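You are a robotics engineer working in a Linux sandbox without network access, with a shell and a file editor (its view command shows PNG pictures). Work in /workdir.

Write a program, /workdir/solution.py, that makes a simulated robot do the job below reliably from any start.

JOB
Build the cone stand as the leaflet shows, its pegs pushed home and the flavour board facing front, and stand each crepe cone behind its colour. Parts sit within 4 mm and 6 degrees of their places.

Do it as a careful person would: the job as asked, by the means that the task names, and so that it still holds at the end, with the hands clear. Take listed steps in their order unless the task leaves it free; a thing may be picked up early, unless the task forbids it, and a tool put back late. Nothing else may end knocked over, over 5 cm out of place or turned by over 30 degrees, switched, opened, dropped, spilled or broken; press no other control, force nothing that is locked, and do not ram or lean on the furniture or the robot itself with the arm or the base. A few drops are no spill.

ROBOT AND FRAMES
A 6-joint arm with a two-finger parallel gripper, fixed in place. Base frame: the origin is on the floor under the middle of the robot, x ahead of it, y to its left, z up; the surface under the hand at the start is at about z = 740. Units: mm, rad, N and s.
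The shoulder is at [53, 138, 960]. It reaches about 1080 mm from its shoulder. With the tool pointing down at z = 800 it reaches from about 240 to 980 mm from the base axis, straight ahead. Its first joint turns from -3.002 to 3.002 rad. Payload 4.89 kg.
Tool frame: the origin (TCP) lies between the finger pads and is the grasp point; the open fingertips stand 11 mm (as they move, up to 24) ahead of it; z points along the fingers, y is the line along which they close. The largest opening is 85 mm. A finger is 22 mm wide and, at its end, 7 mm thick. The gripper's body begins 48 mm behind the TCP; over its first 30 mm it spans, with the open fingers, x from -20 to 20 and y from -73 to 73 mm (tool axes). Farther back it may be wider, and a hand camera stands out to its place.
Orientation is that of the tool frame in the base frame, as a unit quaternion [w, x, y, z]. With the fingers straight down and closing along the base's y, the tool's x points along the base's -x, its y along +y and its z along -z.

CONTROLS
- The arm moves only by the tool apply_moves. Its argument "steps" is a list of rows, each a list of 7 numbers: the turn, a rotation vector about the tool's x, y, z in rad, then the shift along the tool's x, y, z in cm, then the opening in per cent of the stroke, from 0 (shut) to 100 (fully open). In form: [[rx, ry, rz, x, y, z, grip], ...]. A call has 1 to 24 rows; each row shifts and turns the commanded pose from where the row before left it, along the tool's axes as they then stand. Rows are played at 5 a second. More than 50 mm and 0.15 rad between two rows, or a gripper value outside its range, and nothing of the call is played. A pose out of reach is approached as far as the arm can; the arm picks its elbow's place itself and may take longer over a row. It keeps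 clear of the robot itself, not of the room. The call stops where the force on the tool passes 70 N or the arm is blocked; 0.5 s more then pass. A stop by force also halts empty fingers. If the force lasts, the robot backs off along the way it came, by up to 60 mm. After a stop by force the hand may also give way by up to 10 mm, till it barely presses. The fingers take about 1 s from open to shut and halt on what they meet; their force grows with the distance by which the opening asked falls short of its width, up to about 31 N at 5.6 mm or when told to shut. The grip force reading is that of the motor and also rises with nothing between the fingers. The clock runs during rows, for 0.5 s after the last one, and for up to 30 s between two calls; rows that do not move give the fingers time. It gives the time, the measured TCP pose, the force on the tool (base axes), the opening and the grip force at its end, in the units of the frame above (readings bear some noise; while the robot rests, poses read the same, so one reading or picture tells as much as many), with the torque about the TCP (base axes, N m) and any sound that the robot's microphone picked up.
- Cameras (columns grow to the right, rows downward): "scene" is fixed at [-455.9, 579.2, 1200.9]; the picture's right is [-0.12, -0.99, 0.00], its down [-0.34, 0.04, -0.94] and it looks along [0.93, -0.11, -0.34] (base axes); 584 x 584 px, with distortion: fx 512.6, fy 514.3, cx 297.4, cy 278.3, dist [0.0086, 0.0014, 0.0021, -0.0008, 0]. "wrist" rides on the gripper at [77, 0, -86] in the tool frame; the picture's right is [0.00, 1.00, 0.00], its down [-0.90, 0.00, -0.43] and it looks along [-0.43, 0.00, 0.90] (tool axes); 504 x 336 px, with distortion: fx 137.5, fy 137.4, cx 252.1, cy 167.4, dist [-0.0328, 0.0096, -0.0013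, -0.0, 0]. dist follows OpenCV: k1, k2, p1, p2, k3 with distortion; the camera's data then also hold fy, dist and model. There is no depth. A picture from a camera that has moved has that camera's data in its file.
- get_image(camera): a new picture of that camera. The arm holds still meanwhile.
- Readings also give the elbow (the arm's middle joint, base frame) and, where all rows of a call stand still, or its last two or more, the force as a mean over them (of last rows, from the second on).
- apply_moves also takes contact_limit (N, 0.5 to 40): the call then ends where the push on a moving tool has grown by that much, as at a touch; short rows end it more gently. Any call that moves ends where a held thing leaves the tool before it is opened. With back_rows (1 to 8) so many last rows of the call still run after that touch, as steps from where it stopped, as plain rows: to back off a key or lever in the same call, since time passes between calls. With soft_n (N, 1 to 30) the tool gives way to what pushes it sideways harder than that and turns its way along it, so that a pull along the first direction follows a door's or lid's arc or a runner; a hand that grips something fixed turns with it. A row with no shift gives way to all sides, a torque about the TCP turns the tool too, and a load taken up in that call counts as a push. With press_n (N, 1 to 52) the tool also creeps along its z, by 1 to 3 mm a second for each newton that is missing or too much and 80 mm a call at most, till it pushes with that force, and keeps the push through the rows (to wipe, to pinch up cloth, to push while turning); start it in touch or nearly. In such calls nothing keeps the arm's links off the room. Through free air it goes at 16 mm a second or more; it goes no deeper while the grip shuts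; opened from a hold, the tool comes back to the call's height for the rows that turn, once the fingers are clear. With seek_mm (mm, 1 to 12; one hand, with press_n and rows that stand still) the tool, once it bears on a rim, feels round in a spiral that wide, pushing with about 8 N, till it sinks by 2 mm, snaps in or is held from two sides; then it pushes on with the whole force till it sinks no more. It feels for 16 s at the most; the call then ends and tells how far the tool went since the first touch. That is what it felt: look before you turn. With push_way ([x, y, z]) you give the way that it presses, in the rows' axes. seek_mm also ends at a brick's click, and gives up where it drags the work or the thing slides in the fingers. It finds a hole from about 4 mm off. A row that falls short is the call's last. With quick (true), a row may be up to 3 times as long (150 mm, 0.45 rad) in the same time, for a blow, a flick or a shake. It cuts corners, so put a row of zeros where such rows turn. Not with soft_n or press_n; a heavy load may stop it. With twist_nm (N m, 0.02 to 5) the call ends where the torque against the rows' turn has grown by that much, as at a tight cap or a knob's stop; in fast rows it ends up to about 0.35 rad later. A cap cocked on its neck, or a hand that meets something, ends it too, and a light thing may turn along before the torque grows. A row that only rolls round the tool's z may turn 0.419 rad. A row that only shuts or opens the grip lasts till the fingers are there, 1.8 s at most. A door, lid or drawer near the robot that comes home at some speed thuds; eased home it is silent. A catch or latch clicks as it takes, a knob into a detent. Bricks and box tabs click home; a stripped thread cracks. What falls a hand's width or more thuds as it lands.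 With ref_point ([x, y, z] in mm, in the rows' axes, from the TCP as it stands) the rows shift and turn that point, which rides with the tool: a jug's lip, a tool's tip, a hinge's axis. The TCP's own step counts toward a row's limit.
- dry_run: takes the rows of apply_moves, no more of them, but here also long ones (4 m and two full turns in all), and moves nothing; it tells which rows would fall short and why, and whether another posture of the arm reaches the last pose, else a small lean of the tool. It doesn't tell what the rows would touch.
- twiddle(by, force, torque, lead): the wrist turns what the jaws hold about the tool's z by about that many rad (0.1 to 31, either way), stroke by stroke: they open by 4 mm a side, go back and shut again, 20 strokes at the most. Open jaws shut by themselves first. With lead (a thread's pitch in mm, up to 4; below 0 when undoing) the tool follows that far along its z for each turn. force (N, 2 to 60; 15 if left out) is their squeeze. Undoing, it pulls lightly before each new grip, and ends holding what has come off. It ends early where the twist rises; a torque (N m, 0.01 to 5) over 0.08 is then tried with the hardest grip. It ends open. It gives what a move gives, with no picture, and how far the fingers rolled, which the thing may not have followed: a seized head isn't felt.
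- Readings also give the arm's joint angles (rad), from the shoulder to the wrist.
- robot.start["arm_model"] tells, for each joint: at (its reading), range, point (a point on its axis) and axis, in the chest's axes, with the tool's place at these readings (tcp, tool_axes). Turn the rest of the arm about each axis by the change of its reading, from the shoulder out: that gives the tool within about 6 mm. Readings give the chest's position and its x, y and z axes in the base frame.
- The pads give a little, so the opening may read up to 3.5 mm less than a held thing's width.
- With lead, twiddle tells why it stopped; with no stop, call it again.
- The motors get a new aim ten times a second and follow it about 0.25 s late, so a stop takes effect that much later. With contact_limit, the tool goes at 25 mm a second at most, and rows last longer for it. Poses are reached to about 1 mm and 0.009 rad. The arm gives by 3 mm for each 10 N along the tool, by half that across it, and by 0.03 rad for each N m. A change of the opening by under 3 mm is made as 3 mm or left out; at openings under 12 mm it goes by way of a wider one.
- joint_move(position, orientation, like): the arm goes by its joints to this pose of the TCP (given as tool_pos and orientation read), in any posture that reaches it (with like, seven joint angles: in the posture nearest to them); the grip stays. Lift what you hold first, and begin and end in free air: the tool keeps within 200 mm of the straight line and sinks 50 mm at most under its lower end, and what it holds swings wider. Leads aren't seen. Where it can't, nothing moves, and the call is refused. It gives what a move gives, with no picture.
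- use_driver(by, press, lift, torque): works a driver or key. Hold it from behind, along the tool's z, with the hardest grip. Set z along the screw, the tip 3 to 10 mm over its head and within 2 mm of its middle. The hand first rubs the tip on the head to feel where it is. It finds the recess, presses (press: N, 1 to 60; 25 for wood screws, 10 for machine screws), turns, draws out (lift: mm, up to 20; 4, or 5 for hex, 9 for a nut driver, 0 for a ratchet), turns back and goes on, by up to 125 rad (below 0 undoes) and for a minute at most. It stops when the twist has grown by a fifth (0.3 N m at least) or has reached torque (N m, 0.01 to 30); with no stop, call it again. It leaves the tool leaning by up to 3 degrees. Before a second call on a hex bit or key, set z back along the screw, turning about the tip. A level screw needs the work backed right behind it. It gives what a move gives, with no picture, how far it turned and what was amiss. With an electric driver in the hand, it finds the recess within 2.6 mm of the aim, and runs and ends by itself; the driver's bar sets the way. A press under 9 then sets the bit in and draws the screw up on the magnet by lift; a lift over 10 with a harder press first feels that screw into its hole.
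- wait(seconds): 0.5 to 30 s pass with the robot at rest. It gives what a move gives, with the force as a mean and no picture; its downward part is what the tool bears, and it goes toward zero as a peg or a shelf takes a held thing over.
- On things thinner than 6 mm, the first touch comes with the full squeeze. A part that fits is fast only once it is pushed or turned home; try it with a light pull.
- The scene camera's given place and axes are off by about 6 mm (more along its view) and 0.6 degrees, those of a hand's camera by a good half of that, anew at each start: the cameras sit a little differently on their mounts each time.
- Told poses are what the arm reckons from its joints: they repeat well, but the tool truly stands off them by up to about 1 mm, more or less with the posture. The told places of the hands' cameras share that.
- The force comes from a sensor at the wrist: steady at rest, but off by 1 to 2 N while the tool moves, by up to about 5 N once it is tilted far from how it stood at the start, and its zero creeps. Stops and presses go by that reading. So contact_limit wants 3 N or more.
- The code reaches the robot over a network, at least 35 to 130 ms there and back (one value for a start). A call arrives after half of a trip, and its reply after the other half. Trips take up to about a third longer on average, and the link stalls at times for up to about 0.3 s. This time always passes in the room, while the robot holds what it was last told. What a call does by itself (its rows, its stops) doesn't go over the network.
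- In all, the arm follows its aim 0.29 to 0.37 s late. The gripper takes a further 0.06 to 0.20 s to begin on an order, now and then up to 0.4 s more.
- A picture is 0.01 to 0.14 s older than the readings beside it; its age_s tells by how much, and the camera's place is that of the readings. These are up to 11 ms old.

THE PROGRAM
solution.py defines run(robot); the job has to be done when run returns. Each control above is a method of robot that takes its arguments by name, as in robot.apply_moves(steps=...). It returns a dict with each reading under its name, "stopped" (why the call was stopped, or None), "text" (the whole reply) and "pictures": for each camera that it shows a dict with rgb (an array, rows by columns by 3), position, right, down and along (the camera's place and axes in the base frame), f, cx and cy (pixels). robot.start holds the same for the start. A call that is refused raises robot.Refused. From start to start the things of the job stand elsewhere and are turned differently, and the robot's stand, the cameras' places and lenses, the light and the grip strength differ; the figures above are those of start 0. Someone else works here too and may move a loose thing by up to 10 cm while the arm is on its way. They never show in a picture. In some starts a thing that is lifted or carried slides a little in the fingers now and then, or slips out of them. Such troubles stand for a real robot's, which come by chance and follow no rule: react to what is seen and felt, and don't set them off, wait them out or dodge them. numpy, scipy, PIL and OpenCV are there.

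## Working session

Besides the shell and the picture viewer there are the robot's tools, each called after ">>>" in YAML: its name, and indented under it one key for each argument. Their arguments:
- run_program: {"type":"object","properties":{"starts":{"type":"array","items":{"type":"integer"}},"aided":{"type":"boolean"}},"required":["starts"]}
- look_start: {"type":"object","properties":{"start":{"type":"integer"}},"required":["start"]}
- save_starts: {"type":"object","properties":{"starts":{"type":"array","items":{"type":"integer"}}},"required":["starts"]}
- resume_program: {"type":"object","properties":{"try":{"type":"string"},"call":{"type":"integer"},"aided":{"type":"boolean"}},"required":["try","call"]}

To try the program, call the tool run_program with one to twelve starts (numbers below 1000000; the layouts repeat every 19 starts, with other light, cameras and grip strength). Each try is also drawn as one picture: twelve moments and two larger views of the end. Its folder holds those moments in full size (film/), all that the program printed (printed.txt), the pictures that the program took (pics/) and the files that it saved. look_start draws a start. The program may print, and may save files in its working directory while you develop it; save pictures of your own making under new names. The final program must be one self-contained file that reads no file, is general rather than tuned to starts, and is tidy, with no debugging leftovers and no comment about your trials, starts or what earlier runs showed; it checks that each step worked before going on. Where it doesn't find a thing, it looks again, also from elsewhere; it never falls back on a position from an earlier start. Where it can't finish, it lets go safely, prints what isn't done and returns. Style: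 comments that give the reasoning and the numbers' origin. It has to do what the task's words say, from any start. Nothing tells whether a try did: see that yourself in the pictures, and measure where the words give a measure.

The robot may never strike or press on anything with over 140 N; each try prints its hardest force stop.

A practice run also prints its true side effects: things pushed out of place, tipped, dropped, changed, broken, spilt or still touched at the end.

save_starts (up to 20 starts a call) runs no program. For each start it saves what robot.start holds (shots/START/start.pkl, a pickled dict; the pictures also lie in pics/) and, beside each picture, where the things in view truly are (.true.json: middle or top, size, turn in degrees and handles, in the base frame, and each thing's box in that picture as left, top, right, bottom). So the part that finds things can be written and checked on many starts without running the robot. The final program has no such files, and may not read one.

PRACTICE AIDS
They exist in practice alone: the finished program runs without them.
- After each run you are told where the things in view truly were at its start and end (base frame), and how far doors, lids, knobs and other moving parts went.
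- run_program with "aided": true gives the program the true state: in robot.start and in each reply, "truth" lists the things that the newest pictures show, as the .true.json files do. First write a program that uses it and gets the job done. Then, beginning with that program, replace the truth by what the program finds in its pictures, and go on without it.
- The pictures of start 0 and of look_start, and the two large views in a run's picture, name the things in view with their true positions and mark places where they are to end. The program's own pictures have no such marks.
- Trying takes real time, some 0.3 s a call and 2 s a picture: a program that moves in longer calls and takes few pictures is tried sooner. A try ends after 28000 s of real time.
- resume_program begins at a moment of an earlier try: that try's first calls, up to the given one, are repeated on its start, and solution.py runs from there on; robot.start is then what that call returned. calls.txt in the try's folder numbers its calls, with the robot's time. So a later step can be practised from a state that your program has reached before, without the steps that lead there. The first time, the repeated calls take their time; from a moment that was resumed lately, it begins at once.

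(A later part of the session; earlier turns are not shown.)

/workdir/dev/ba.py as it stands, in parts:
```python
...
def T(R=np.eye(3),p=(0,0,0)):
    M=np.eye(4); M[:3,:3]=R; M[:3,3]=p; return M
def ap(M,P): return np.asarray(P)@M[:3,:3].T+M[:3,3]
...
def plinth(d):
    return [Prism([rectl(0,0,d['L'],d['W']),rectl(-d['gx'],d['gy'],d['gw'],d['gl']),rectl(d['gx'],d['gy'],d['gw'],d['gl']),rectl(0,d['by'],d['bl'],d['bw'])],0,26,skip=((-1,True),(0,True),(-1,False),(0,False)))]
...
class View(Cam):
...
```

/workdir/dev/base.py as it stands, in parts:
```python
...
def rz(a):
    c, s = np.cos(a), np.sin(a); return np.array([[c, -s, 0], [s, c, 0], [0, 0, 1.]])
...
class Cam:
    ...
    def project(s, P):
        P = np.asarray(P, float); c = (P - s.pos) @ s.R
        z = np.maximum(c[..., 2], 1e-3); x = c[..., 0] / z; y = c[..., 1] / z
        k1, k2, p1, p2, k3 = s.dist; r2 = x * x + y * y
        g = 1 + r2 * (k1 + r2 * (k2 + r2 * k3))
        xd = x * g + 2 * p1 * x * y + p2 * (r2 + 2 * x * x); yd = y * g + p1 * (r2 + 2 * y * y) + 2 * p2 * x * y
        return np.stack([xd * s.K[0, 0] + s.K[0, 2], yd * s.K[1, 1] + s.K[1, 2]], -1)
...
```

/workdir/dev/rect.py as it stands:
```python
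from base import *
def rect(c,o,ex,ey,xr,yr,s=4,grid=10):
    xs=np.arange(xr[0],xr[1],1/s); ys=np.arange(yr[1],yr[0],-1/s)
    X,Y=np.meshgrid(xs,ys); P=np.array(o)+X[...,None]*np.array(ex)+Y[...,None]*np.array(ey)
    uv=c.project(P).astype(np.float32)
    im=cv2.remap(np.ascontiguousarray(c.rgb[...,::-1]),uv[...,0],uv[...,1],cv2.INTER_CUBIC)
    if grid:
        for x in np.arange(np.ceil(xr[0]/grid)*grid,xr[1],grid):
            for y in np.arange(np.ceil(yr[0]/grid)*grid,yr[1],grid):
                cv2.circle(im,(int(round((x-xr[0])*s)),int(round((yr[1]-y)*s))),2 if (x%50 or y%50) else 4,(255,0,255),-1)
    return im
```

>>> run_program:
  starts: [0,1,2,3,4,5,6,7,8,9]
  aided: true

```text
start 0: the program ran to its end; ended at 27 s after 21 calls; force stops 0; side effects: none; picture: runs/006_start0/film.png
truly, at the start (base frame, mm): stand plinth middle [595.0, 458.0, 753.0], turned 132.0 degrees; stand cheek middle [383.0, 641.0, 825.0], turned -38.0 degrees; stand cheek middle [427.0, 607.0, 825.0], turned -38.0 degrees; cone shelf middle [290.0, 471.0, 746.0], turned -49.0 degrees; locking peg middle [198.0, 717.0, 748.0], turned -76.0 degrees; locking peg middle [729.0, 14.0, 748.0], turned -155.0 degrees; red crepe cone middle [841.0, 290.0, 814.0], turned -45.0 degrees; yellow crepe cone middle [840.0, 184.0, 814.0], turned -45.0 degrees; brown crepe cone middle [735.0, 289.0, 814.0], turned -45.0 degrees; cone shelf middle [583.0, 216.0, 746.0], turned -30.0 degrees; locking peg middle [285.0, 656.0, 748.0], turned 143.0 degrees; locking peg middle [750.0, 83.0, 748.0], turned -59.0 degrees; red crepe cone middle [894.0, 238.0, 814.0], turned -45.0 degrees; yellow crepe cone middle [788.0, 236.0, 814.0], turned -45.0 degrees; brown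 crepe cone middle [789.0, 342.0, 814.0], turned -45.0 degrees; flavour board middle [342.0, 795.0, 773.0], turned 68.0 degrees
truly, at the end (base frame, mm): stand plinth middle [595.0, 458.0, 753.0], turned 132.0 degrees; stand cheek middle [383.0, 641.0, 825.0], turned -38.0 degrees; stand cheek middle [427.0, 607.0, 825.0], turned -38.0 degrees; cone shelf middle [290.0, 471.0, 746.0], turned -49.0 degrees; locking peg middle [198.0, 717.0, 748.0], turned -76.0 degrees; locking peg middle [729.0, 14.0, 748.0], turned -155.0 degrees; red crepe cone middle [841.0, 290.0, 814.0], turned -45.0 degrees; yellow crepe cone middle [840.0, 184.0, 814.0], turned -45.0 degrees; brown crepe cone middle [735.0, 289.0, 814.0], turned -45.0 degrees; cone shelf middle [583.0, 216.0, 746.0], turned -30.0 degrees; locking peg middle [285.0, 656.0, 748.0], turned 143.0 degrees; locking peg middle [750.0, 83.0, 748.0], turned -59.0 degrees; red crepe cone middle [894.0, 238.0, 814.0], turned -45.0 degrees; yellow crepe cone middle [788.0, 236.0, 814.0], turned -45.0 degrees; brown crepe cone middle [789.0, 342.0, 814.0], turned -45.0 degrees; flavour board middle [342.0, 795.0, 773.0], turned 68.0 degrees

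start 1: the program ran to its end; ended at 30 s after 21 calls; force stops 0; side effects: none; picture: runs/006_start1/film.png
truly, at the start (base frame, mm): stand plinth middle [620.0, 494.0, 753.0], turned -45.0 degrees; stand cheek middle [433.0, 675.0, 825.0], turned -23.0 degrees; stand cheek middle [485.0, 653.0, 825.0], turned -23.0 degrees; cone shelf middle [423.0, 494.0, 746.0], turned -45.0 degrees; locking peg middle [132.0, 659.0, 748.0], turned -83.0 degrees; locking peg middle [743.0, 111.0, 748.0], turned -173.0 degrees; red crepe cone middle [878.0, 322.0, 814.0], turned -39.0 degrees; yellow crepe cone middle [888.0, 216.0, 814.0], turned -39.0 degrees; brown crepe cone middle [773.0, 309.0, 814.0], turned -39.0 degrees; cone shelf middle [623.0, 252.0, 746.0], turned -37.0 degrees; locking peg middle [223.0, 615.0, 748.0], turned 111.0 degrees; locking peg middle [835.0, 142.0, 748.0], turned -174.0 degrees; red crepe cone middle [936.0, 275.0, 814.0], turned -39.0 degrees; yellow crepe cone middle [831.0, 263.0, 814.0], turned -39.0 degrees; brown crepe cone middle [821.0, 368.0, 814.0], turned -39.0 degrees; flavour board middle [382.0, 827.0, 773.0], turned 23.0 degrees
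truly, at the end (base frame, mm): stand plinth middle [620.0, 494.0, 753.0], turned -45.0 degrees; stand cheek middle [433.0, 675.0, 825.0], turned -23.0 degrees; stand cheek middle [485.0, 653.0, 825.0], turned -23.0 degrees; cone shelf middle [423.0, 494.0, 746.0], turned -45.0 degrees; locking peg middle [132.0, 659.0, 748.0], turned -83.0 degrees; locking peg middle [743.0, 111.0, 748.0], turned -173.0 degrees; red crepe cone middle [878.0, 322.0, 814.0], turned -39.0 degrees; yellow crepe cone middle [888.0, 216.0, 814.0], turned -39.0 degrees; brown crepe cone middle [773.0, 309.0, 814.0], turned -39.0 degrees; cone shelf middle [623.0, 252.0, 746.0], turned -37.0 degrees; locking peg middle [223.0, 615.0, 748.0], turned 111.0 degrees; locking peg middle [835.0, 142.0, 748.0], turned -174.0 degrees; red crepe cone middle [936.0, 275.0, 814.0], turned -39.0 degrees; yellow crepe cone middle [831.0, 263.0, 814.0], turned -39.0 degrees; brown crepe cone middle [821.0, 368.0, 814.0], turned -39.0 degrees; flavour board middle [382.0, 827.0, 773.0], turned 23.0 degrees

start 2: the program ran to its end; ended at 30 s after 21 calls; force stops 0; side effects: none; picture: runs/006_start2/film.png
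truly, at the start (base frame, mm): stand plinth middle [571.0, 527.0, 753.0], turned -43.0 degrees; stand cheek middle [333.0, 685.0, 825.0], turned -56.0 degrees; stand cheek middle [364.0, 639.0, 825.0], turned -56.0 degrees; cone shelf middle [290.0, 514.0, 746.0], turned -49.0 degrees; locking peg middle [218.0, 675.0, 748.0], turned -41.0 degrees; locking peg middle [843.0, 127.0, 748.0], turned 131.0 degrees; red crepe cone middle [847.0, 356.0, 814.0], turned -44.0 degrees; yellow crepe cone middle [847.0, 250.0, 814.0], turned -44.0 degrees; brown crepe cone middle [741.0, 353.0, 814.0], turned -44.0 degrees; cone shelf middle [557.0, 301.0, 746.0], turned 124.0 degrees; locking peg middle [262.0, 725.0, 748.0], turned -93.0 degrees; locking peg middle [742.0, 264.0, 748.0], turned -32.0 degrees; red crepe cone middle [900.0, 304.0, 814.0], turned -44.0 degrees; yellow crepe cone middle [794.0, 302.0, 814.0], turned -44.0 degrees; brown crepe cone middle [794.0, 408.0, 814.0], turned -44.0 degrees; flavour board middle [408.0, 874.0, 773.0], turned 40.0 degrees
truly, at the end (base frame, mm): stand plinth middle [571.0, 527.0, 753.0], turned -43.0 degrees; stand cheek middle [333.0, 685.0, 825.0], turned -56.0 degrees; stand cheek middle [364.0, 639.0, 825.0], turned -56.0 degrees; cone shelf middle [290.0, 514.0, 746.0], turned -49.0 degrees; locking peg middle [218.0, 675.0, 748.0], turned -41.0 degrees; locking peg middle [843.0, 127.0, 748.0], turned 131.0 degrees; red crepe cone middle [847.0, 356.0, 814.0], turned -44.0 degrees; yellow crepe cone middle [847.0, 250.0, 814.0], turned -44.0 degrees; brown crepe cone middle [741.0, 353.0, 814.0], turned -44.0 degrees; cone shelf middle [557.0, 301.0, 746.0], turned 124.0 degrees; locking peg middle [262.0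, 725.0, 748.0], turned -93.0 degrees; locking peg middle [742.0, 264.0, 748.0], turned -32.0 degrees; red crepe cone middle [900.0, 304.0, 814.0], turned -44.0 degrees; yellow crepe cone middle [794.0, 302.0, 814.0], turned -44.0 degrees; brown crepe cone middle [794.0, 408.0, 814.0], turned -44.0 degrees; flavour board middle [408.0, 874.0, 773.0], turned 40.0 degrees

start 3: the program ran to its end; ended at 30 s after 21 calls; force stops 0; side effects: none; picture: runs/006_start3/film.png
truly, at the start (base frame, mm): stand plinth middle [517.0, 368.0, 753.0], turned 131.0 degrees; stand cheek middle [333.0, 558.0, 825.0], turned -47.0 degrees; stand cheek middle [371.0, 517.0, 825.0], turned -47.0 degrees; cone shelf middle [307.0, 361.0, 746.0], turned -43.0 degrees; locking peg middle [85.0, 541.0, 748.0], turned -69.0 degrees; locking peg middle [570.0, 6.0, 748.0], turned -23.0 degrees; red crepe cone middle [819.0, 180.0, 814.0], turned -48.0 degrees; yellow crepe cone middle [813.0, 74.0, 814.0], turned -48.0 degrees; brown crepe cone middle [713.0, 183.0, 814.0], turned -48.0 degrees; cone shelf middle [537.0, 129.0, 746.0], turned -43.0 degrees; locking peg middle [193.0, 523.0, 748.0], turned 135.0 degrees; locking peg middle [681.0, 93.0, 748.0], turned -17.0 degrees; red crepe cone middle [869.0, 126.0, 814.0], turned -48.0 degrees; yellow crepe cone middle [763.0, 129.0, 814.0], turned -48.0 degrees; brown crepe cone middle [769.0, 235.0, 814.0], turned -48.0 degrees; flavour board middle [342.0, 703.0, 773.0], turned 19.0 degrees
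truly, at the end (base frame, mm): stand plinth middle [517.0, 368.0, 753.0], turned 131.0 degrees; stand cheek middle [333.0, 558.0, 825.0], turned -47.0 degrees; stand cheek middle [371.0, 517.0, 825.0], turned -47.0 degrees; cone shelf middle [307.0, 361.0, 746.0], turned -43.0 degrees; locking peg middle [85.0, 541.0, 748.0], turned -69.0 degrees; locking peg middle [570.0, 6.0, 748.0], turned -23.0 degrees; red crepe cone middle [819.0, 180.0, 814.0], turned -48.0 degrees; yellow crepe cone middle [813.0, 74.0, 814.0], turned -48.0 degrees; brown crepe cone middle [713.0, 183.0, 814.0], turned -48.0 degrees; cone shelf middle [537.0, 129.0, 746.0], turned -43.0 degrees; locking peg middle [193.0, 523.0, 748.0], turned 135.0 degrees; locking peg middle [681.0, 93.0, 748.0], turned -17.0 degrees; red crepe cone middle [869.0, 126.0, 814.0], turned -48.0 degrees; yellow crepe cone middle [763.0, 129.0, 814.0], turned -48.0 degrees; brown crepe cone middle [769.0, 235.0, 814.0], turned -48.0 degrees; flavour board middle [342.0, 703.0, 773.0], turned 19.0 degrees

start 4: the program ran to its end; ended at 31 s after 21 calls; force stops 0; side effects: none; picture: runs/006_start4/film.png
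truly, at the start (base frame, mm): stand plinth middle [530.0, 400.0, 753.0], turned -40.0 degrees; stand cheek middle [345.0, 584.0, 825.0], turned -55.0 degrees; stand cheek middle [377.0, 538.0, 825.0], turned -55.0 degrees; cone shelf middle [283.0, 376.0, 746.0], turned -62.0 degrees; locking peg middle [144.0, 510.0, 748.0], turned 62.0 degrees; locking peg middle [649.0, -23.0, 748.0], turned 87.0 degrees; red crepe cone middle [789.0, 188.0, 814.0], turned -32.0 degrees; yellow crepe cone middle [811.0, 84.0, 814.0], turned -32.0 degrees; brown crepe cone middle [686.0, 162.0, 814.0], turned -32.0 degrees; cone shelf middle [535.0, 146.0, 746.0], turned 133.0 degrees; locking peg middle [187.0, 562.0, 748.0], turned 137.0 degrees; locking peg middle [568.0, 9.0, 748.0], turned -43.0 degrees; red crepe cone middle [851.0, 148.0, 814.0], turned -32.0 degrees; yellow crepe cone middle [748.0, 123.0, 814.0], turned -32.0 degrees; brown crepe cone middle [726.0, 227.0, 814.0], turned -32.0 degrees; flavour board middle [276.0, 666.0, 773.0], turned 14.0 degrees
truly, at the end (base frame, mm): stand plinth middle [530.0, 400.0, 753.0], turned -40.0 degrees; stand cheek middle [345.0, 584.0, 825.0], turned -55.0 degrees; stand cheek middle [377.0, 538.0, 825.0], turned -55.0 degrees; cone shelf middle [283.0, 376.0, 746.0], turned -62.0 degrees; locking peg middle [144.0, 510.0, 748.0], turned 62.0 degrees; locking peg middle [649.0, -23.0, 748.0], turned 87.0 degrees; red crepe cone middle [789.0, 188.0, 814.0], turned -32.0 degrees; yellow crepe cone middle [811.0, 84.0, 814.0], turned -32.0 degrees; brown crepe cone middle [686.0, 162.0, 814.0], turned -32.0 degrees; cone shelf middle [535.0, 146.0, 746.0], turned 133.0 degrees; locking peg middle [187.0, 562.0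, 748.0], turned 137.0 degrees; locking peg middle [568.0, 9.0, 748.0], turned -43.0 degrees; red crepe cone middle [851.0, 148.0, 814.0], turned -32.0 degrees; yellow crepe cone middle [748.0, 123.0, 814.0], turned -32.0 degrees; brown crepe cone middle [726.0, 227.0, 814.0], turned -32.0 degrees; flavour board middle [276.0, 666.0, 773.0], turned 14.0 degrees

start 5: the program ran to its end; ended at 29 s after 21 calls; force stops 0; side effects: none; picture: runs/006_start5/film.png
truly, at the start (base frame, mm): stand plinth middle [525.0, 525.0, 753.0], turned -54.0 degrees; stand cheek middle [317.0, 700.0, 825.0], turned -44.0 degrees; stand cheek middle [358.0, 661.0, 825.0], turned -44.0 degrees; cone shelf middle [273.0, 468.0, 746.0], turned -45.0 degrees; locking peg middle [157.0, 741.0, 748.0], turned 16.0 degrees; locking peg middle [665.0, 212.0, 748.0], turned -70.0 degrees; red crepe cone middle [776.0, 358.0, 814.0], turned -30.0 degrees; yellow crepe cone middle [802.0, 255.0, 814.0], turned -30.0 degrees; brown crepe cone middle [674.0, 329.0, 814.0], turned -30.0 degrees; cone shelf middle [530.0, 245.0, 746.0], turned -43.0 degrees; locking peg middle [132.0, 672.0, 748.0], turned 147.0 degrees; locking peg middle [757.0, 120.0, 748.0], turned 105.0 degrees; red crepe cone middle [840.0, 320.0, 814.0], turned -30.0 degrees; yellow crepe cone middle [738.0, 292.0, 814.0], turned -30.0 degrees; brown crepe cone middle [712.0, 395.0, 814.0], turned -30.0 degrees; flavour board middle [311.0, 813.0, 773.0], turned 55.0 degrees
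truly, at the end (base frame, mm): stand plinth middle [525.0, 525.0, 753.0], turned -54.0 degrees; stand cheek middle [317.0, 700.0, 825.0], turned -44.0 degrees; stand cheek middle [358.0, 661.0, 825.0], turned -44.0 degrees; cone shelf middle [273.0, 468.0, 746.0], turned -45.0 degrees; locking peg middle [157.0, 741.0, 748.0], turned 16.0 degrees; locking peg middle [665.0, 212.0, 748.0], turned -70.0 degrees; red crepe cone middle [776.0, 358.0, 814.0], turned -30.0 degrees; yellow crepe cone middle [802.0, 255.0, 814.0], turned -30.0 degrees; brown crepe cone middle [674.0, 329.0, 814.0], turned -30.0 degrees; cone shelf middle [530.0, 245.0, 746.0], turned -43.0 degrees; locking peg middle [132.0, 672.0, 748.0], turned 147.0 degrees; locking peg middle [757.0, 120.0, 748.0], turned 105.0 degrees; red crepe cone middle [840.0, 320.0, 814.0], turned -30.0 degrees; yellow crepe cone middle [738.0, 292.0, 814.0], turned -30.0 degrees; brown crepe cone middle [712.0, 395.0, 814.0], turned -30.0 degrees; flavour board middle [311.0, 813.0, 773.0], turned 55.0 degrees

start 6: the program ran to its end; ended at 29 s after 21 calls; force stops 0; side effects: none; picture: runs/006_start6/film.png
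truly, at the start (base frame, mm): stand plinth middle [468.0, 443.0, 753.0], turned -32.0 degrees; stand cheek middle [219.0, 607.0, 825.0], turned -42.0 degrees; stand cheek middle [261.0, 570.0, 825.0], turned -42.0 degrees; cone shelf middle [211.0, 420.0, 746.0], turned -43.0 degrees; locking peg middle [9.0, 591.0, 748.0], turned -36.0 degrees; locking peg middle [576.0, 170.0, 748.0], turned 114.0 degrees; red crepe cone middle [737.0, 280.0, 814.0], turned -45.0 degrees; yellow crepe cone middle [735.0, 174.0, 814.0], turned -45.0 degrees; brown crepe cone middle [631.0, 279.0, 814.0], turned -45.0 degrees; cone shelf middle [448.0, 188.0, 746.0], turned -49.0 degrees; locking peg middle [119.0, 605.0, 748.0], turned -139.0 degrees; locking peg middle [644.0, 102.0, 748.0], turned -70.0 degrees; red crepe cone middle [789.0, 227.0, 814.0], turned -45.0 degrees; yellow crepe cone middle [683.0, 227.0, 814.0], turned -45.0 degrees; brown crepe cone middle [685.0, 333.0, 814.0], turned -45.0 degrees; flavour board middle [244.0, 767.0, 773.0], turned 50.0 degrees
truly, at the end (base frame, mm): stand plinth middle [468.0, 443.0, 753.0], turned -32.0 degrees; stand cheek middle [219.0, 607.0, 825.0], turned -42.0 degrees; stand cheek middle [261.0, 570.0, 825.0], turned -42.0 degrees; cone shelf middle [211.0, 420.0, 746.0], turned -43.0 degrees; locking peg middle [9.0, 591.0, 748.0], turned -36.0 degrees; locking peg middle [576.0, 170.0, 748.0], turned 114.0 degrees; red crepe cone middle [737.0, 280.0, 814.0], turned -45.0 degrees; yellow crepe cone middle [735.0, 174.0, 814.0], turned -45.0 degrees; brown crepe cone middle [631.0, 279.0, 814.0], turned -45.0 degrees; cone shelf middle [448.0, 188.0, 746.0], turned -49.0 degrees; locking peg middle [119.0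, 605.0, 748.0], turned -139.0 degrees; locking peg middle [644.0, 102.0, 748.0], turned -70.0 degrees; red crepe cone middle [789.0, 227.0, 814.0], turned -45.0 degrees; yellow crepe cone middle [683.0, 227.0, 814.0], turned -45.0 degrees; brown crepe cone middle [685.0, 333.0, 814.0], turned -45.0 degrees; flavour board middle [244.0, 767.0, 773.0], turned 50.0 degrees

start 7: the program ran to its end; ended at 29 s after 21 calls; force stops 0; side effects: none; picture: runs/006_start7/film.png
truly, at the start (base frame, mm): stand plinth middle [587.0, 358.0, 753.0], turned -45.0 degrees; stand cheek middle [363.0, 520.0, 825.0], turned -45.0 degrees; stand cheek middle [403.0, 481.0, 825.0], turned -45.0 degrees; cone shelf middle [313.0, 335.0, 746.0], turned 131.0 degrees; locking peg middle [136.0, 524.0, 748.0], turned -132.0 degrees; locking peg middle [822.0, -80.0, 748.0], turned 53.0 degrees; red crepe cone middle [835.0, 190.0, 814.0], turned -46.0 degrees; yellow crepe cone middle [832.0, 84.0, 814.0], turned -46.0 degrees; brown crepe cone middle [729.0, 191.0, 814.0], turned -46.0 degrees; cone shelf middle [554.0, 114.0, 746.0], turned -55.0 degrees; locking peg middle [214.0, 553.0, 748.0], turned -179.0 degrees; locking peg middle [736.0, 68.0, 748.0], turned 35.0 degrees; red crepe cone middle [886.0, 137.0, 814.0], turned -46.0 degrees; yellow crepe cone middle [780.0, 138.0, 814.0], turned -46.0 degrees; brown crepe cone middle [784.0, 244.0, 814.0], turned -46.0 degrees; flavour board middle [351.0, 596.0, 773.0], turned 41.0 degrees
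truly, at the end (base frame, mm): stand plinth middle [587.0, 358.0, 753.0], turned -45.0 degrees; stand cheek middle [363.0, 520.0, 825.0], turned -45.0 degrees; stand cheek middle [403.0, 481.0, 825.0], turned -45.0 degrees; cone shelf middle [313.0, 335.0, 746.0], turned 131.0 degrees; locking peg middle [136.0, 524.0, 748.0], turned -132.0 degrees; locking peg middle [822.0, -80.0, 748.0], turned 53.0 degrees; red crepe cone middle [835.0, 190.0, 814.0], turned -46.0 degrees; yellow crepe cone middle [832.0, 84.0, 814.0], turned -46.0 degrees; brown crepe cone middle [729.0, 191.0, 814.0], turned -46.0 degrees; cone shelf middle [554.0, 114.0, 746.0], turned -55.0 degrees; locking peg middle [214.0, 553.0, 748.0], turned -179.0 degrees; locking peg middle [736.0, 68.0, 748.0], turned 35.0 degrees; red crepe cone middle [886.0, 137.0, 814.0], turned -46.0 degrees; yellow crepe cone middle [780.0, 138.0, 814.0], turned -46.0 degrees; brown crepe cone middle [784.0, 244.0, 814.0], turned -46.0 degrees; flavour board middle [351.0, 596.0, 773.0], turned 41.0 degrees

start 8: the program ran to its end; ended at 29 s after 21 calls; force stops 0; side effects: none; picture: runs/006_start8/film.png
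truly, at the start (base frame, mm): stand plinth middle [497.0, 416.0, 753.0], turned -51.0 degrees; stand cheek middle [291.0, 609.0, 825.0], turned -43.0 degrees; stand cheek middle [332.0, 571.0, 825.0], turned -43.0 degrees; cone shelf middle [240.0, 361.0, 746.0], turned -54.0 degrees; locking peg middle [96.0, 553.0, 748.0], turned 121.0 degrees; locking peg middle [631.0, -5.0, 748.0], turned -49.0 degrees; red crepe cone middle [700.0, 226.0, 814.0], turned -46.0 degrees; yellow crepe cone middle [697.0, 120.0, 814.0], turned -46.0 degrees; brown crepe cone middle [594.0, 226.0, 814.0], turned -46.0 degrees; cone shelf middle [482.0, 132.0, 746.0], turned -40.0 degrees; locking peg middle [123.0, 643.0, 748.0], turned 108.0 degrees; locking peg middle [691.0, 11.0, 748.0], turned -36.0 degrees; red crepe cone middle [752.0, 173.0, 814.0], turned -46.0 degrees; yellow crepe cone middle [646.0, 173.0, 814.0], turned -46.0 degrees; brown crepe cone middle [649.0, 279.0, 814.0], turned -46.0 degrees; flavour board middle [276.0, 710.0, 773.0], turned 47.0 degrees
truly, at the end (base frame, mm): stand plinth middle [497.0, 416.0, 753.0], turned -51.0 degrees; stand cheek middle [291.0, 609.0, 825.0], turned -43.0 degrees; stand cheek middle [332.0, 571.0, 825.0], turned -43.0 degrees; cone shelf middle [240.0, 361.0, 746.0], turned -54.0 degrees; locking peg middle [96.0, 553.0, 748.0], turned 121.0 degrees; red crepe cone middle [700.0, 226.0, 814.0], turned -46.0 degrees; yellow crepe cone middle [697.0, 120.0, 814.0], turned -46.0 degrees; brown crepe cone middle [594.0, 226.0, 814.0], turned -46.0 degrees; cone shelf middle [482.0, 132.0, 746.0], turned -40.0 degrees; locking peg middle [123.0, 643.0, 748.0], turned 108.0 degrees; red crepe cone middle [752.0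, 173.0, 814.0], turned -46.0 degrees; yellow crepe cone middle [646.0, 173.0, 814.0], turned -46.0 degrees; brown crepe cone middle [649.0, 279.0, 814.0], turned -46.0 degrees; flavour board middle [276.0, 710.0, 773.0], turned 47.0 degrees; leaflet middle [645.0, 590.0, 873.0], turned -43.0 degrees; grooved block middle [312.0, 590.0, 750.0], turned -43.0 degrees

start 9: the program ran to its end; ended at 30 s after 21 calls; force stops 0; side effects: none; picture: runs/006_start9/film.png
truly, at the start (base frame, mm): stand plinth middle [484.0, 496.0, 753.0], turned -34.0 degrees; stand cheek middle [304.0, 726.0, 825.0], turned -63.0 degrees; stand cheek middle [330.0, 676.0, 825.0], turned -63.0 degrees; cone shelf middle [224.0, 482.0, 746.0], turned -44.0 degrees; locking peg middle [34.0, 760.0, 748.0], turned -56.0 degrees; locking peg middle [635.0, 83.0, 748.0], turned -53.0 degrees; red crepe cone middle [745.0, 310.0, 814.0], turned -51.0 degrees; yellow crepe cone middle [732.0, 205.0, 814.0], turned -51.0 degrees; brown crepe cone middle [639.0, 320.0, 814.0], turned -51.0 degrees; cone shelf middle [453.0, 270.0, 746.0], turned -49.0 degrees; locking peg middle [160.0, 633.0, 748.0], turned 121.0 degrees; locking peg middle [621.0, 213.0, 748.0], turned -25.0 degrees; red crepe cone middle [791.0, 253.0, 814.0], turned -51.0 degrees; yellow crepe cone middle [686.0, 262.0, 814.0], turned -51.0 degrees; brown crepe cone middle [698.0, 368.0, 814.0], turned -51.0 degrees; flavour board middle [214.0, 778.0, 773.0], turned 34.0 degrees
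truly, at the end (base frame, mm): stand plinth middle [484.0, 496.0, 753.0], turned -34.0 degrees; stand cheek middle [304.0, 726.0, 825.0], turned -63.0 degrees; stand cheek middle [330.0, 676.0, 825.0], turned -63.0 degrees; cone shelf middle [224.0, 482.0, 746.0], turned -44.0 degrees; locking peg middle [34.0, 760.0, 748.0], turned -56.0 degrees; locking peg middle [635.0, 83.0, 748.0], turned -53.0 degrees; red crepe cone middle [745.0, 310.0, 814.0], turned -51.0 degrees; yellow crepe cone middle [732.0, 205.0, 814.0], turned -51.0 degrees; brown crepe cone middle [639.0, 320.0, 814.0], turned -51.0 degrees; cone shelf middle [453.0, 270.0, 746.0], turned -49.0 degrees; locking peg middle [160.0, 633.0, 748.0], turned 121.0 degrees; locking peg middle [621.0, 213.0, 748.0], turned -25.0 degrees; red crepe cone middle [791.0, 253.0, 814.0], turned -51.0 degrees; yellow crepe cone middle [686.0, 262.0, 814.0], turned -51.0 degrees; brown crepe cone middle [698.0, 368.0, 814.0], turned -51.0 degrees; flavour board middle [214.0, 778.0, 773.0], turned 34.0 degrees
```

```bash
cd /workdir
cat > dev/m3.py <<'EOF'
from ba import *
from rect import rect
ims=[]
for s in (1,6,9):
    L=pickle.load(open(f'runs/006_start{s}/log.pkl','rb'))
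    ims.append(np.hstack([L[i][2]['pictures']['wrist']['rgb'][...,::-1] for i in (1,2,4,6)]))
ims.append(np.hstack([pickle.load(open(f'runs/006_start{s}/log.pkl','rb'))[9][2]['pictures']['wrist']['rgb'][...,::-1] for s in (2,4,5,7)]))
cv2.imwrite('v/a.png',np.vstack(ims))
import json
for s in range(10):
    L=pickle.load(open(f'runs/006_start{s}/log.pkl','rb'))
    tr={}
    for l in L:
        for t in l[2]['truth']: tr[t['name'],tuple(t['centre'])]=t
    if s==0: print([(t['name'],t['size'],t['foot_top_z']) for t in tr.values() if 'cone' not in t['name'] and 'peg' not in t['name']])
EOF
python3 dev/m3.py
```

```text
[('stand plinth', [280.0, 180.0, 26.0], [740.0, 766.0]), ('stand cheek', [9.0, 140.0, 162.0], [744.0, 906.0]), ('stand cheek', [9.0, 140.0, 162.0], [744.0, 906.0]), ('flavour board', [180.0, 8.0, 58.0], [744.0, 802.0])]
```

View /workdir/v/a.png

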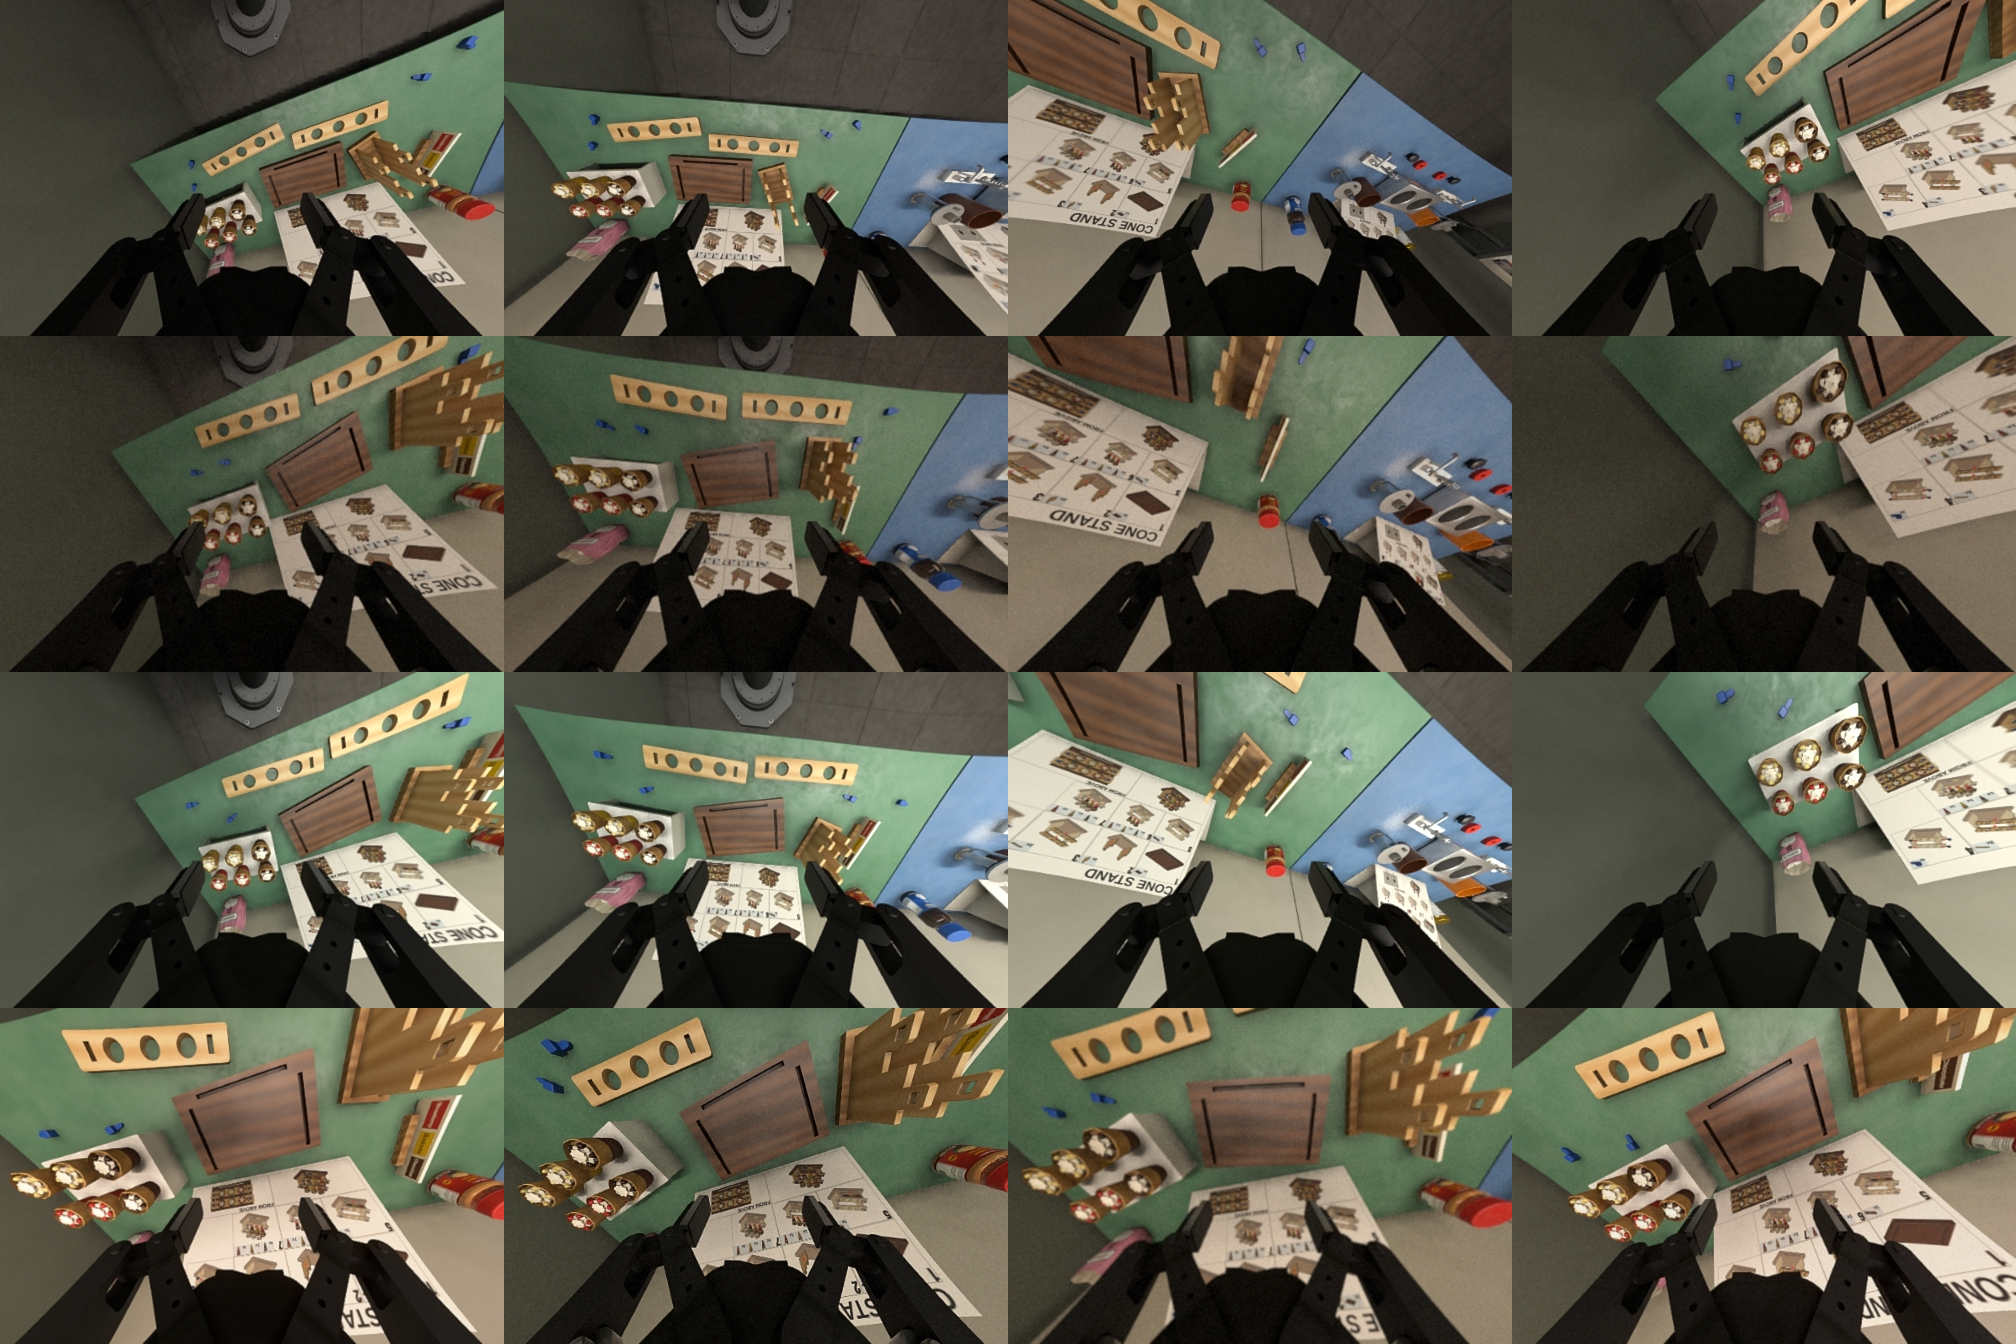

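```bash
cd /workdir; cat > dev/m4.py <<'EOF'
from ba import *
np.set_printoptions(suppress=True,precision=2,linewidth=200)
S={}
for s in range(10):
    L=pickle.load(open(f'runs/006_start{s}/log.pkl','rb'))
    tr={}
    for l in L:
        for t in l[2]['truth']: tr[t['name'],tuple(t['centre'])]=t
    V=[View(l[1],l[2]['pictures']['wrist']) for l in L if l[0]!='scene']
    refs=[]
    for v in V:
        lg=np.log(cv2.GaussianBlur(v.rgb.astype(np.float32),(0,0),.6)+4); v.c=np.dstack([lg[...,0]-lg[...,1],lg[...,2]-lg[...,1],lg[...,1]])
        g=(v.c[...,0]<-.12)&(v.c[...,1]<-.1)&(v.rgb[...,1]>50); v.ref=np.median(v.c[g],0); refs.append(v.ref)
    print(s,np.median(refs,0),np.std(refs,0),V[0].d0)
    def add(k,M,pts):
        for v in V:
            P=ap(M,np.array(pts,float)); d=P-v.pos; u=v.project(P)
            for p,dd in zip(u,d):
                if np.hypot(*dd[:2])<.7*-dd[2] and 5<p[0]<499 and 5<p[1]<190: S.setdefault(k,[]).append(v.c[int(p[1]),int(p[0])]-v.ref)
    for t in tr.values():
        M=T(rz(np.radians(t['yaw'])),[*t['centre'][:2],t['foot_top_z'][0]]); n=t['name']
        if 'plinth' in n: add('plinth',M,[(x,y,26) for x in(-80,-40,0,40,80) for y in(-40,0,40)])
        if 'shelf' in n: add('shelf',M,[(x,0,12) for x in(-130,-34,34,130)]); add('table',M,[(x,-45,0) for x in(-100,0,100)])
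        if 'peg' in n: add('peg',M,[(10,0,16)])
        if 'cheek' in n: add('cheektop',M,[(0,37,162),(0,-37,122)]); add('cheekside',M,[(0,0,50)])
        if 'board' in n: add('boardtop',M,[(x,0,58) for x in(-50,0,50)])
        if 'crepe' in n: add('cream',M,[(0,0,135)]); add(n,M,[(15*np.cos(a),15*np.sin(a),130) for a in np.arange(5)*1.2566])
for k,v in S.items(): print(k,len(v),*[np.percentile(np.array(v)[:,i],[5,25,50,75,95]) for i in range(3)])
EOF
python3 dev/m4.py
```

```text
0 [-0.22 -0.28  4.97] [0.02 0.01 0.12] [-0.03  0.01 -0.   -0.    0.  ]
1 [-0.23 -0.24  4.79] [0.01 0.01 0.07] [-0.03  0.01 -0.   -0.    0.  ]
2 [-0.18 -0.28  4.97] [0.02 0.01 0.06] [-0.03  0.01 -0.   -0.    0.  ]
3 [-0.21 -0.29  4.95] [0.01 0.01 0.09] [-0.03  0.01 -0.   -0.    0.  ]
4 [-0.23 -0.27  4.72] [0.01 0.01 0.06] [-0.03  0.01 -0.   -0.    0.  ]
5 [-0.2  -0.28  4.73] [0.01 0.01 0.08] [-0.03  0.01 -0.   -0.    0.  ]
6 [-0.2  -0.27  4.52] [0.01 0.01 0.11] [-0.03  0.01 -0.   -0.    0.  ]
7 [-0.19 -0.26  4.89] [0.01 0.01 0.05] [-0.03  0.01 -0.   -0.    0.  ]
8 [-0.21 -0.28  5.06] [0.02 0.01 0.07] [-0.03  0.01 -0.   -0.    0.  ]
9 [-0.25 -0.23  4.91] [0.01 0.01 0.09] [-0.03  0.01 -0.   -0.    0.  ]
plinth 894 [0.38 0.43 0.47 0.52 0.56] [-0.03  0.02  0.07  0.11  0.14] [-0.52 -0.39 -0.28 -0.16 -0.02]
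cheektop 74 [0.2  0.35 0.38 0.41 0.46] [-0.18 -0.12 -0.09 -0.06 -0.02] [-0.15  0.23  0.32  0.39  0.49]
cheekside 66 [0.39 0.44 0.53 0.57 0.63] [-0.42 -0.37 -0.3  -0.27 -0.08] [-0.71 -0.61 -0.43 -0.25  0.29]
shelf 284 [0.29 0.38 0.43 0.45 0.48] [-0.2  -0.15 -0.1  -0.06 -0.01] [0.14 0.28 0.36 0.42 0.5 ]
table 183 [-0.    0.03  0.06  0.08  0.16] [-0.01  0.01  0.04  0.05  0.09] [-0.4  -0.05  0.04  0.12  0.25]
peg 91 [-0.19 -0.1  -0.    0.07  0.09] [0.38 0.54 0.59 0.67 0.73] [-0.53 -0.34 -0.19 -0.03  0.09]
red crepe cone 52 [0.35 0.52 0.83 0.99 1.16] [-0.22 -0.04  0.06  0.11  0.13] [-0.76 -0.56 -0.35  0.19  0.57]
cream 52 [0.21 0.26 0.29 0.32 0.34] [0.09 0.11 0.12 0.16 0.24] [0.39 0.5  0.62 0.68 0.8 ]
yellow crepe cone 111 [0.24 0.31 0.34 0.38 0.44] [-0.23 -0.16 -0.07  0.05  0.12] [-0.07  0.29  0.41  0.54  0.63]
brown crepe cone 106 [0.25 0.33 0.43 0.54 0.63] [-0.26 -0.13  0.03  0.09  0.18] [-1.03 -0.7  -0.4   0.24  0.65]
boardtop 45 [0.19 0.22 0.25 0.3  0.36] [-0.02  0.07  0.1   0.13  0.19] [-0.15  0.36  0.46  0.54  0.61]
```

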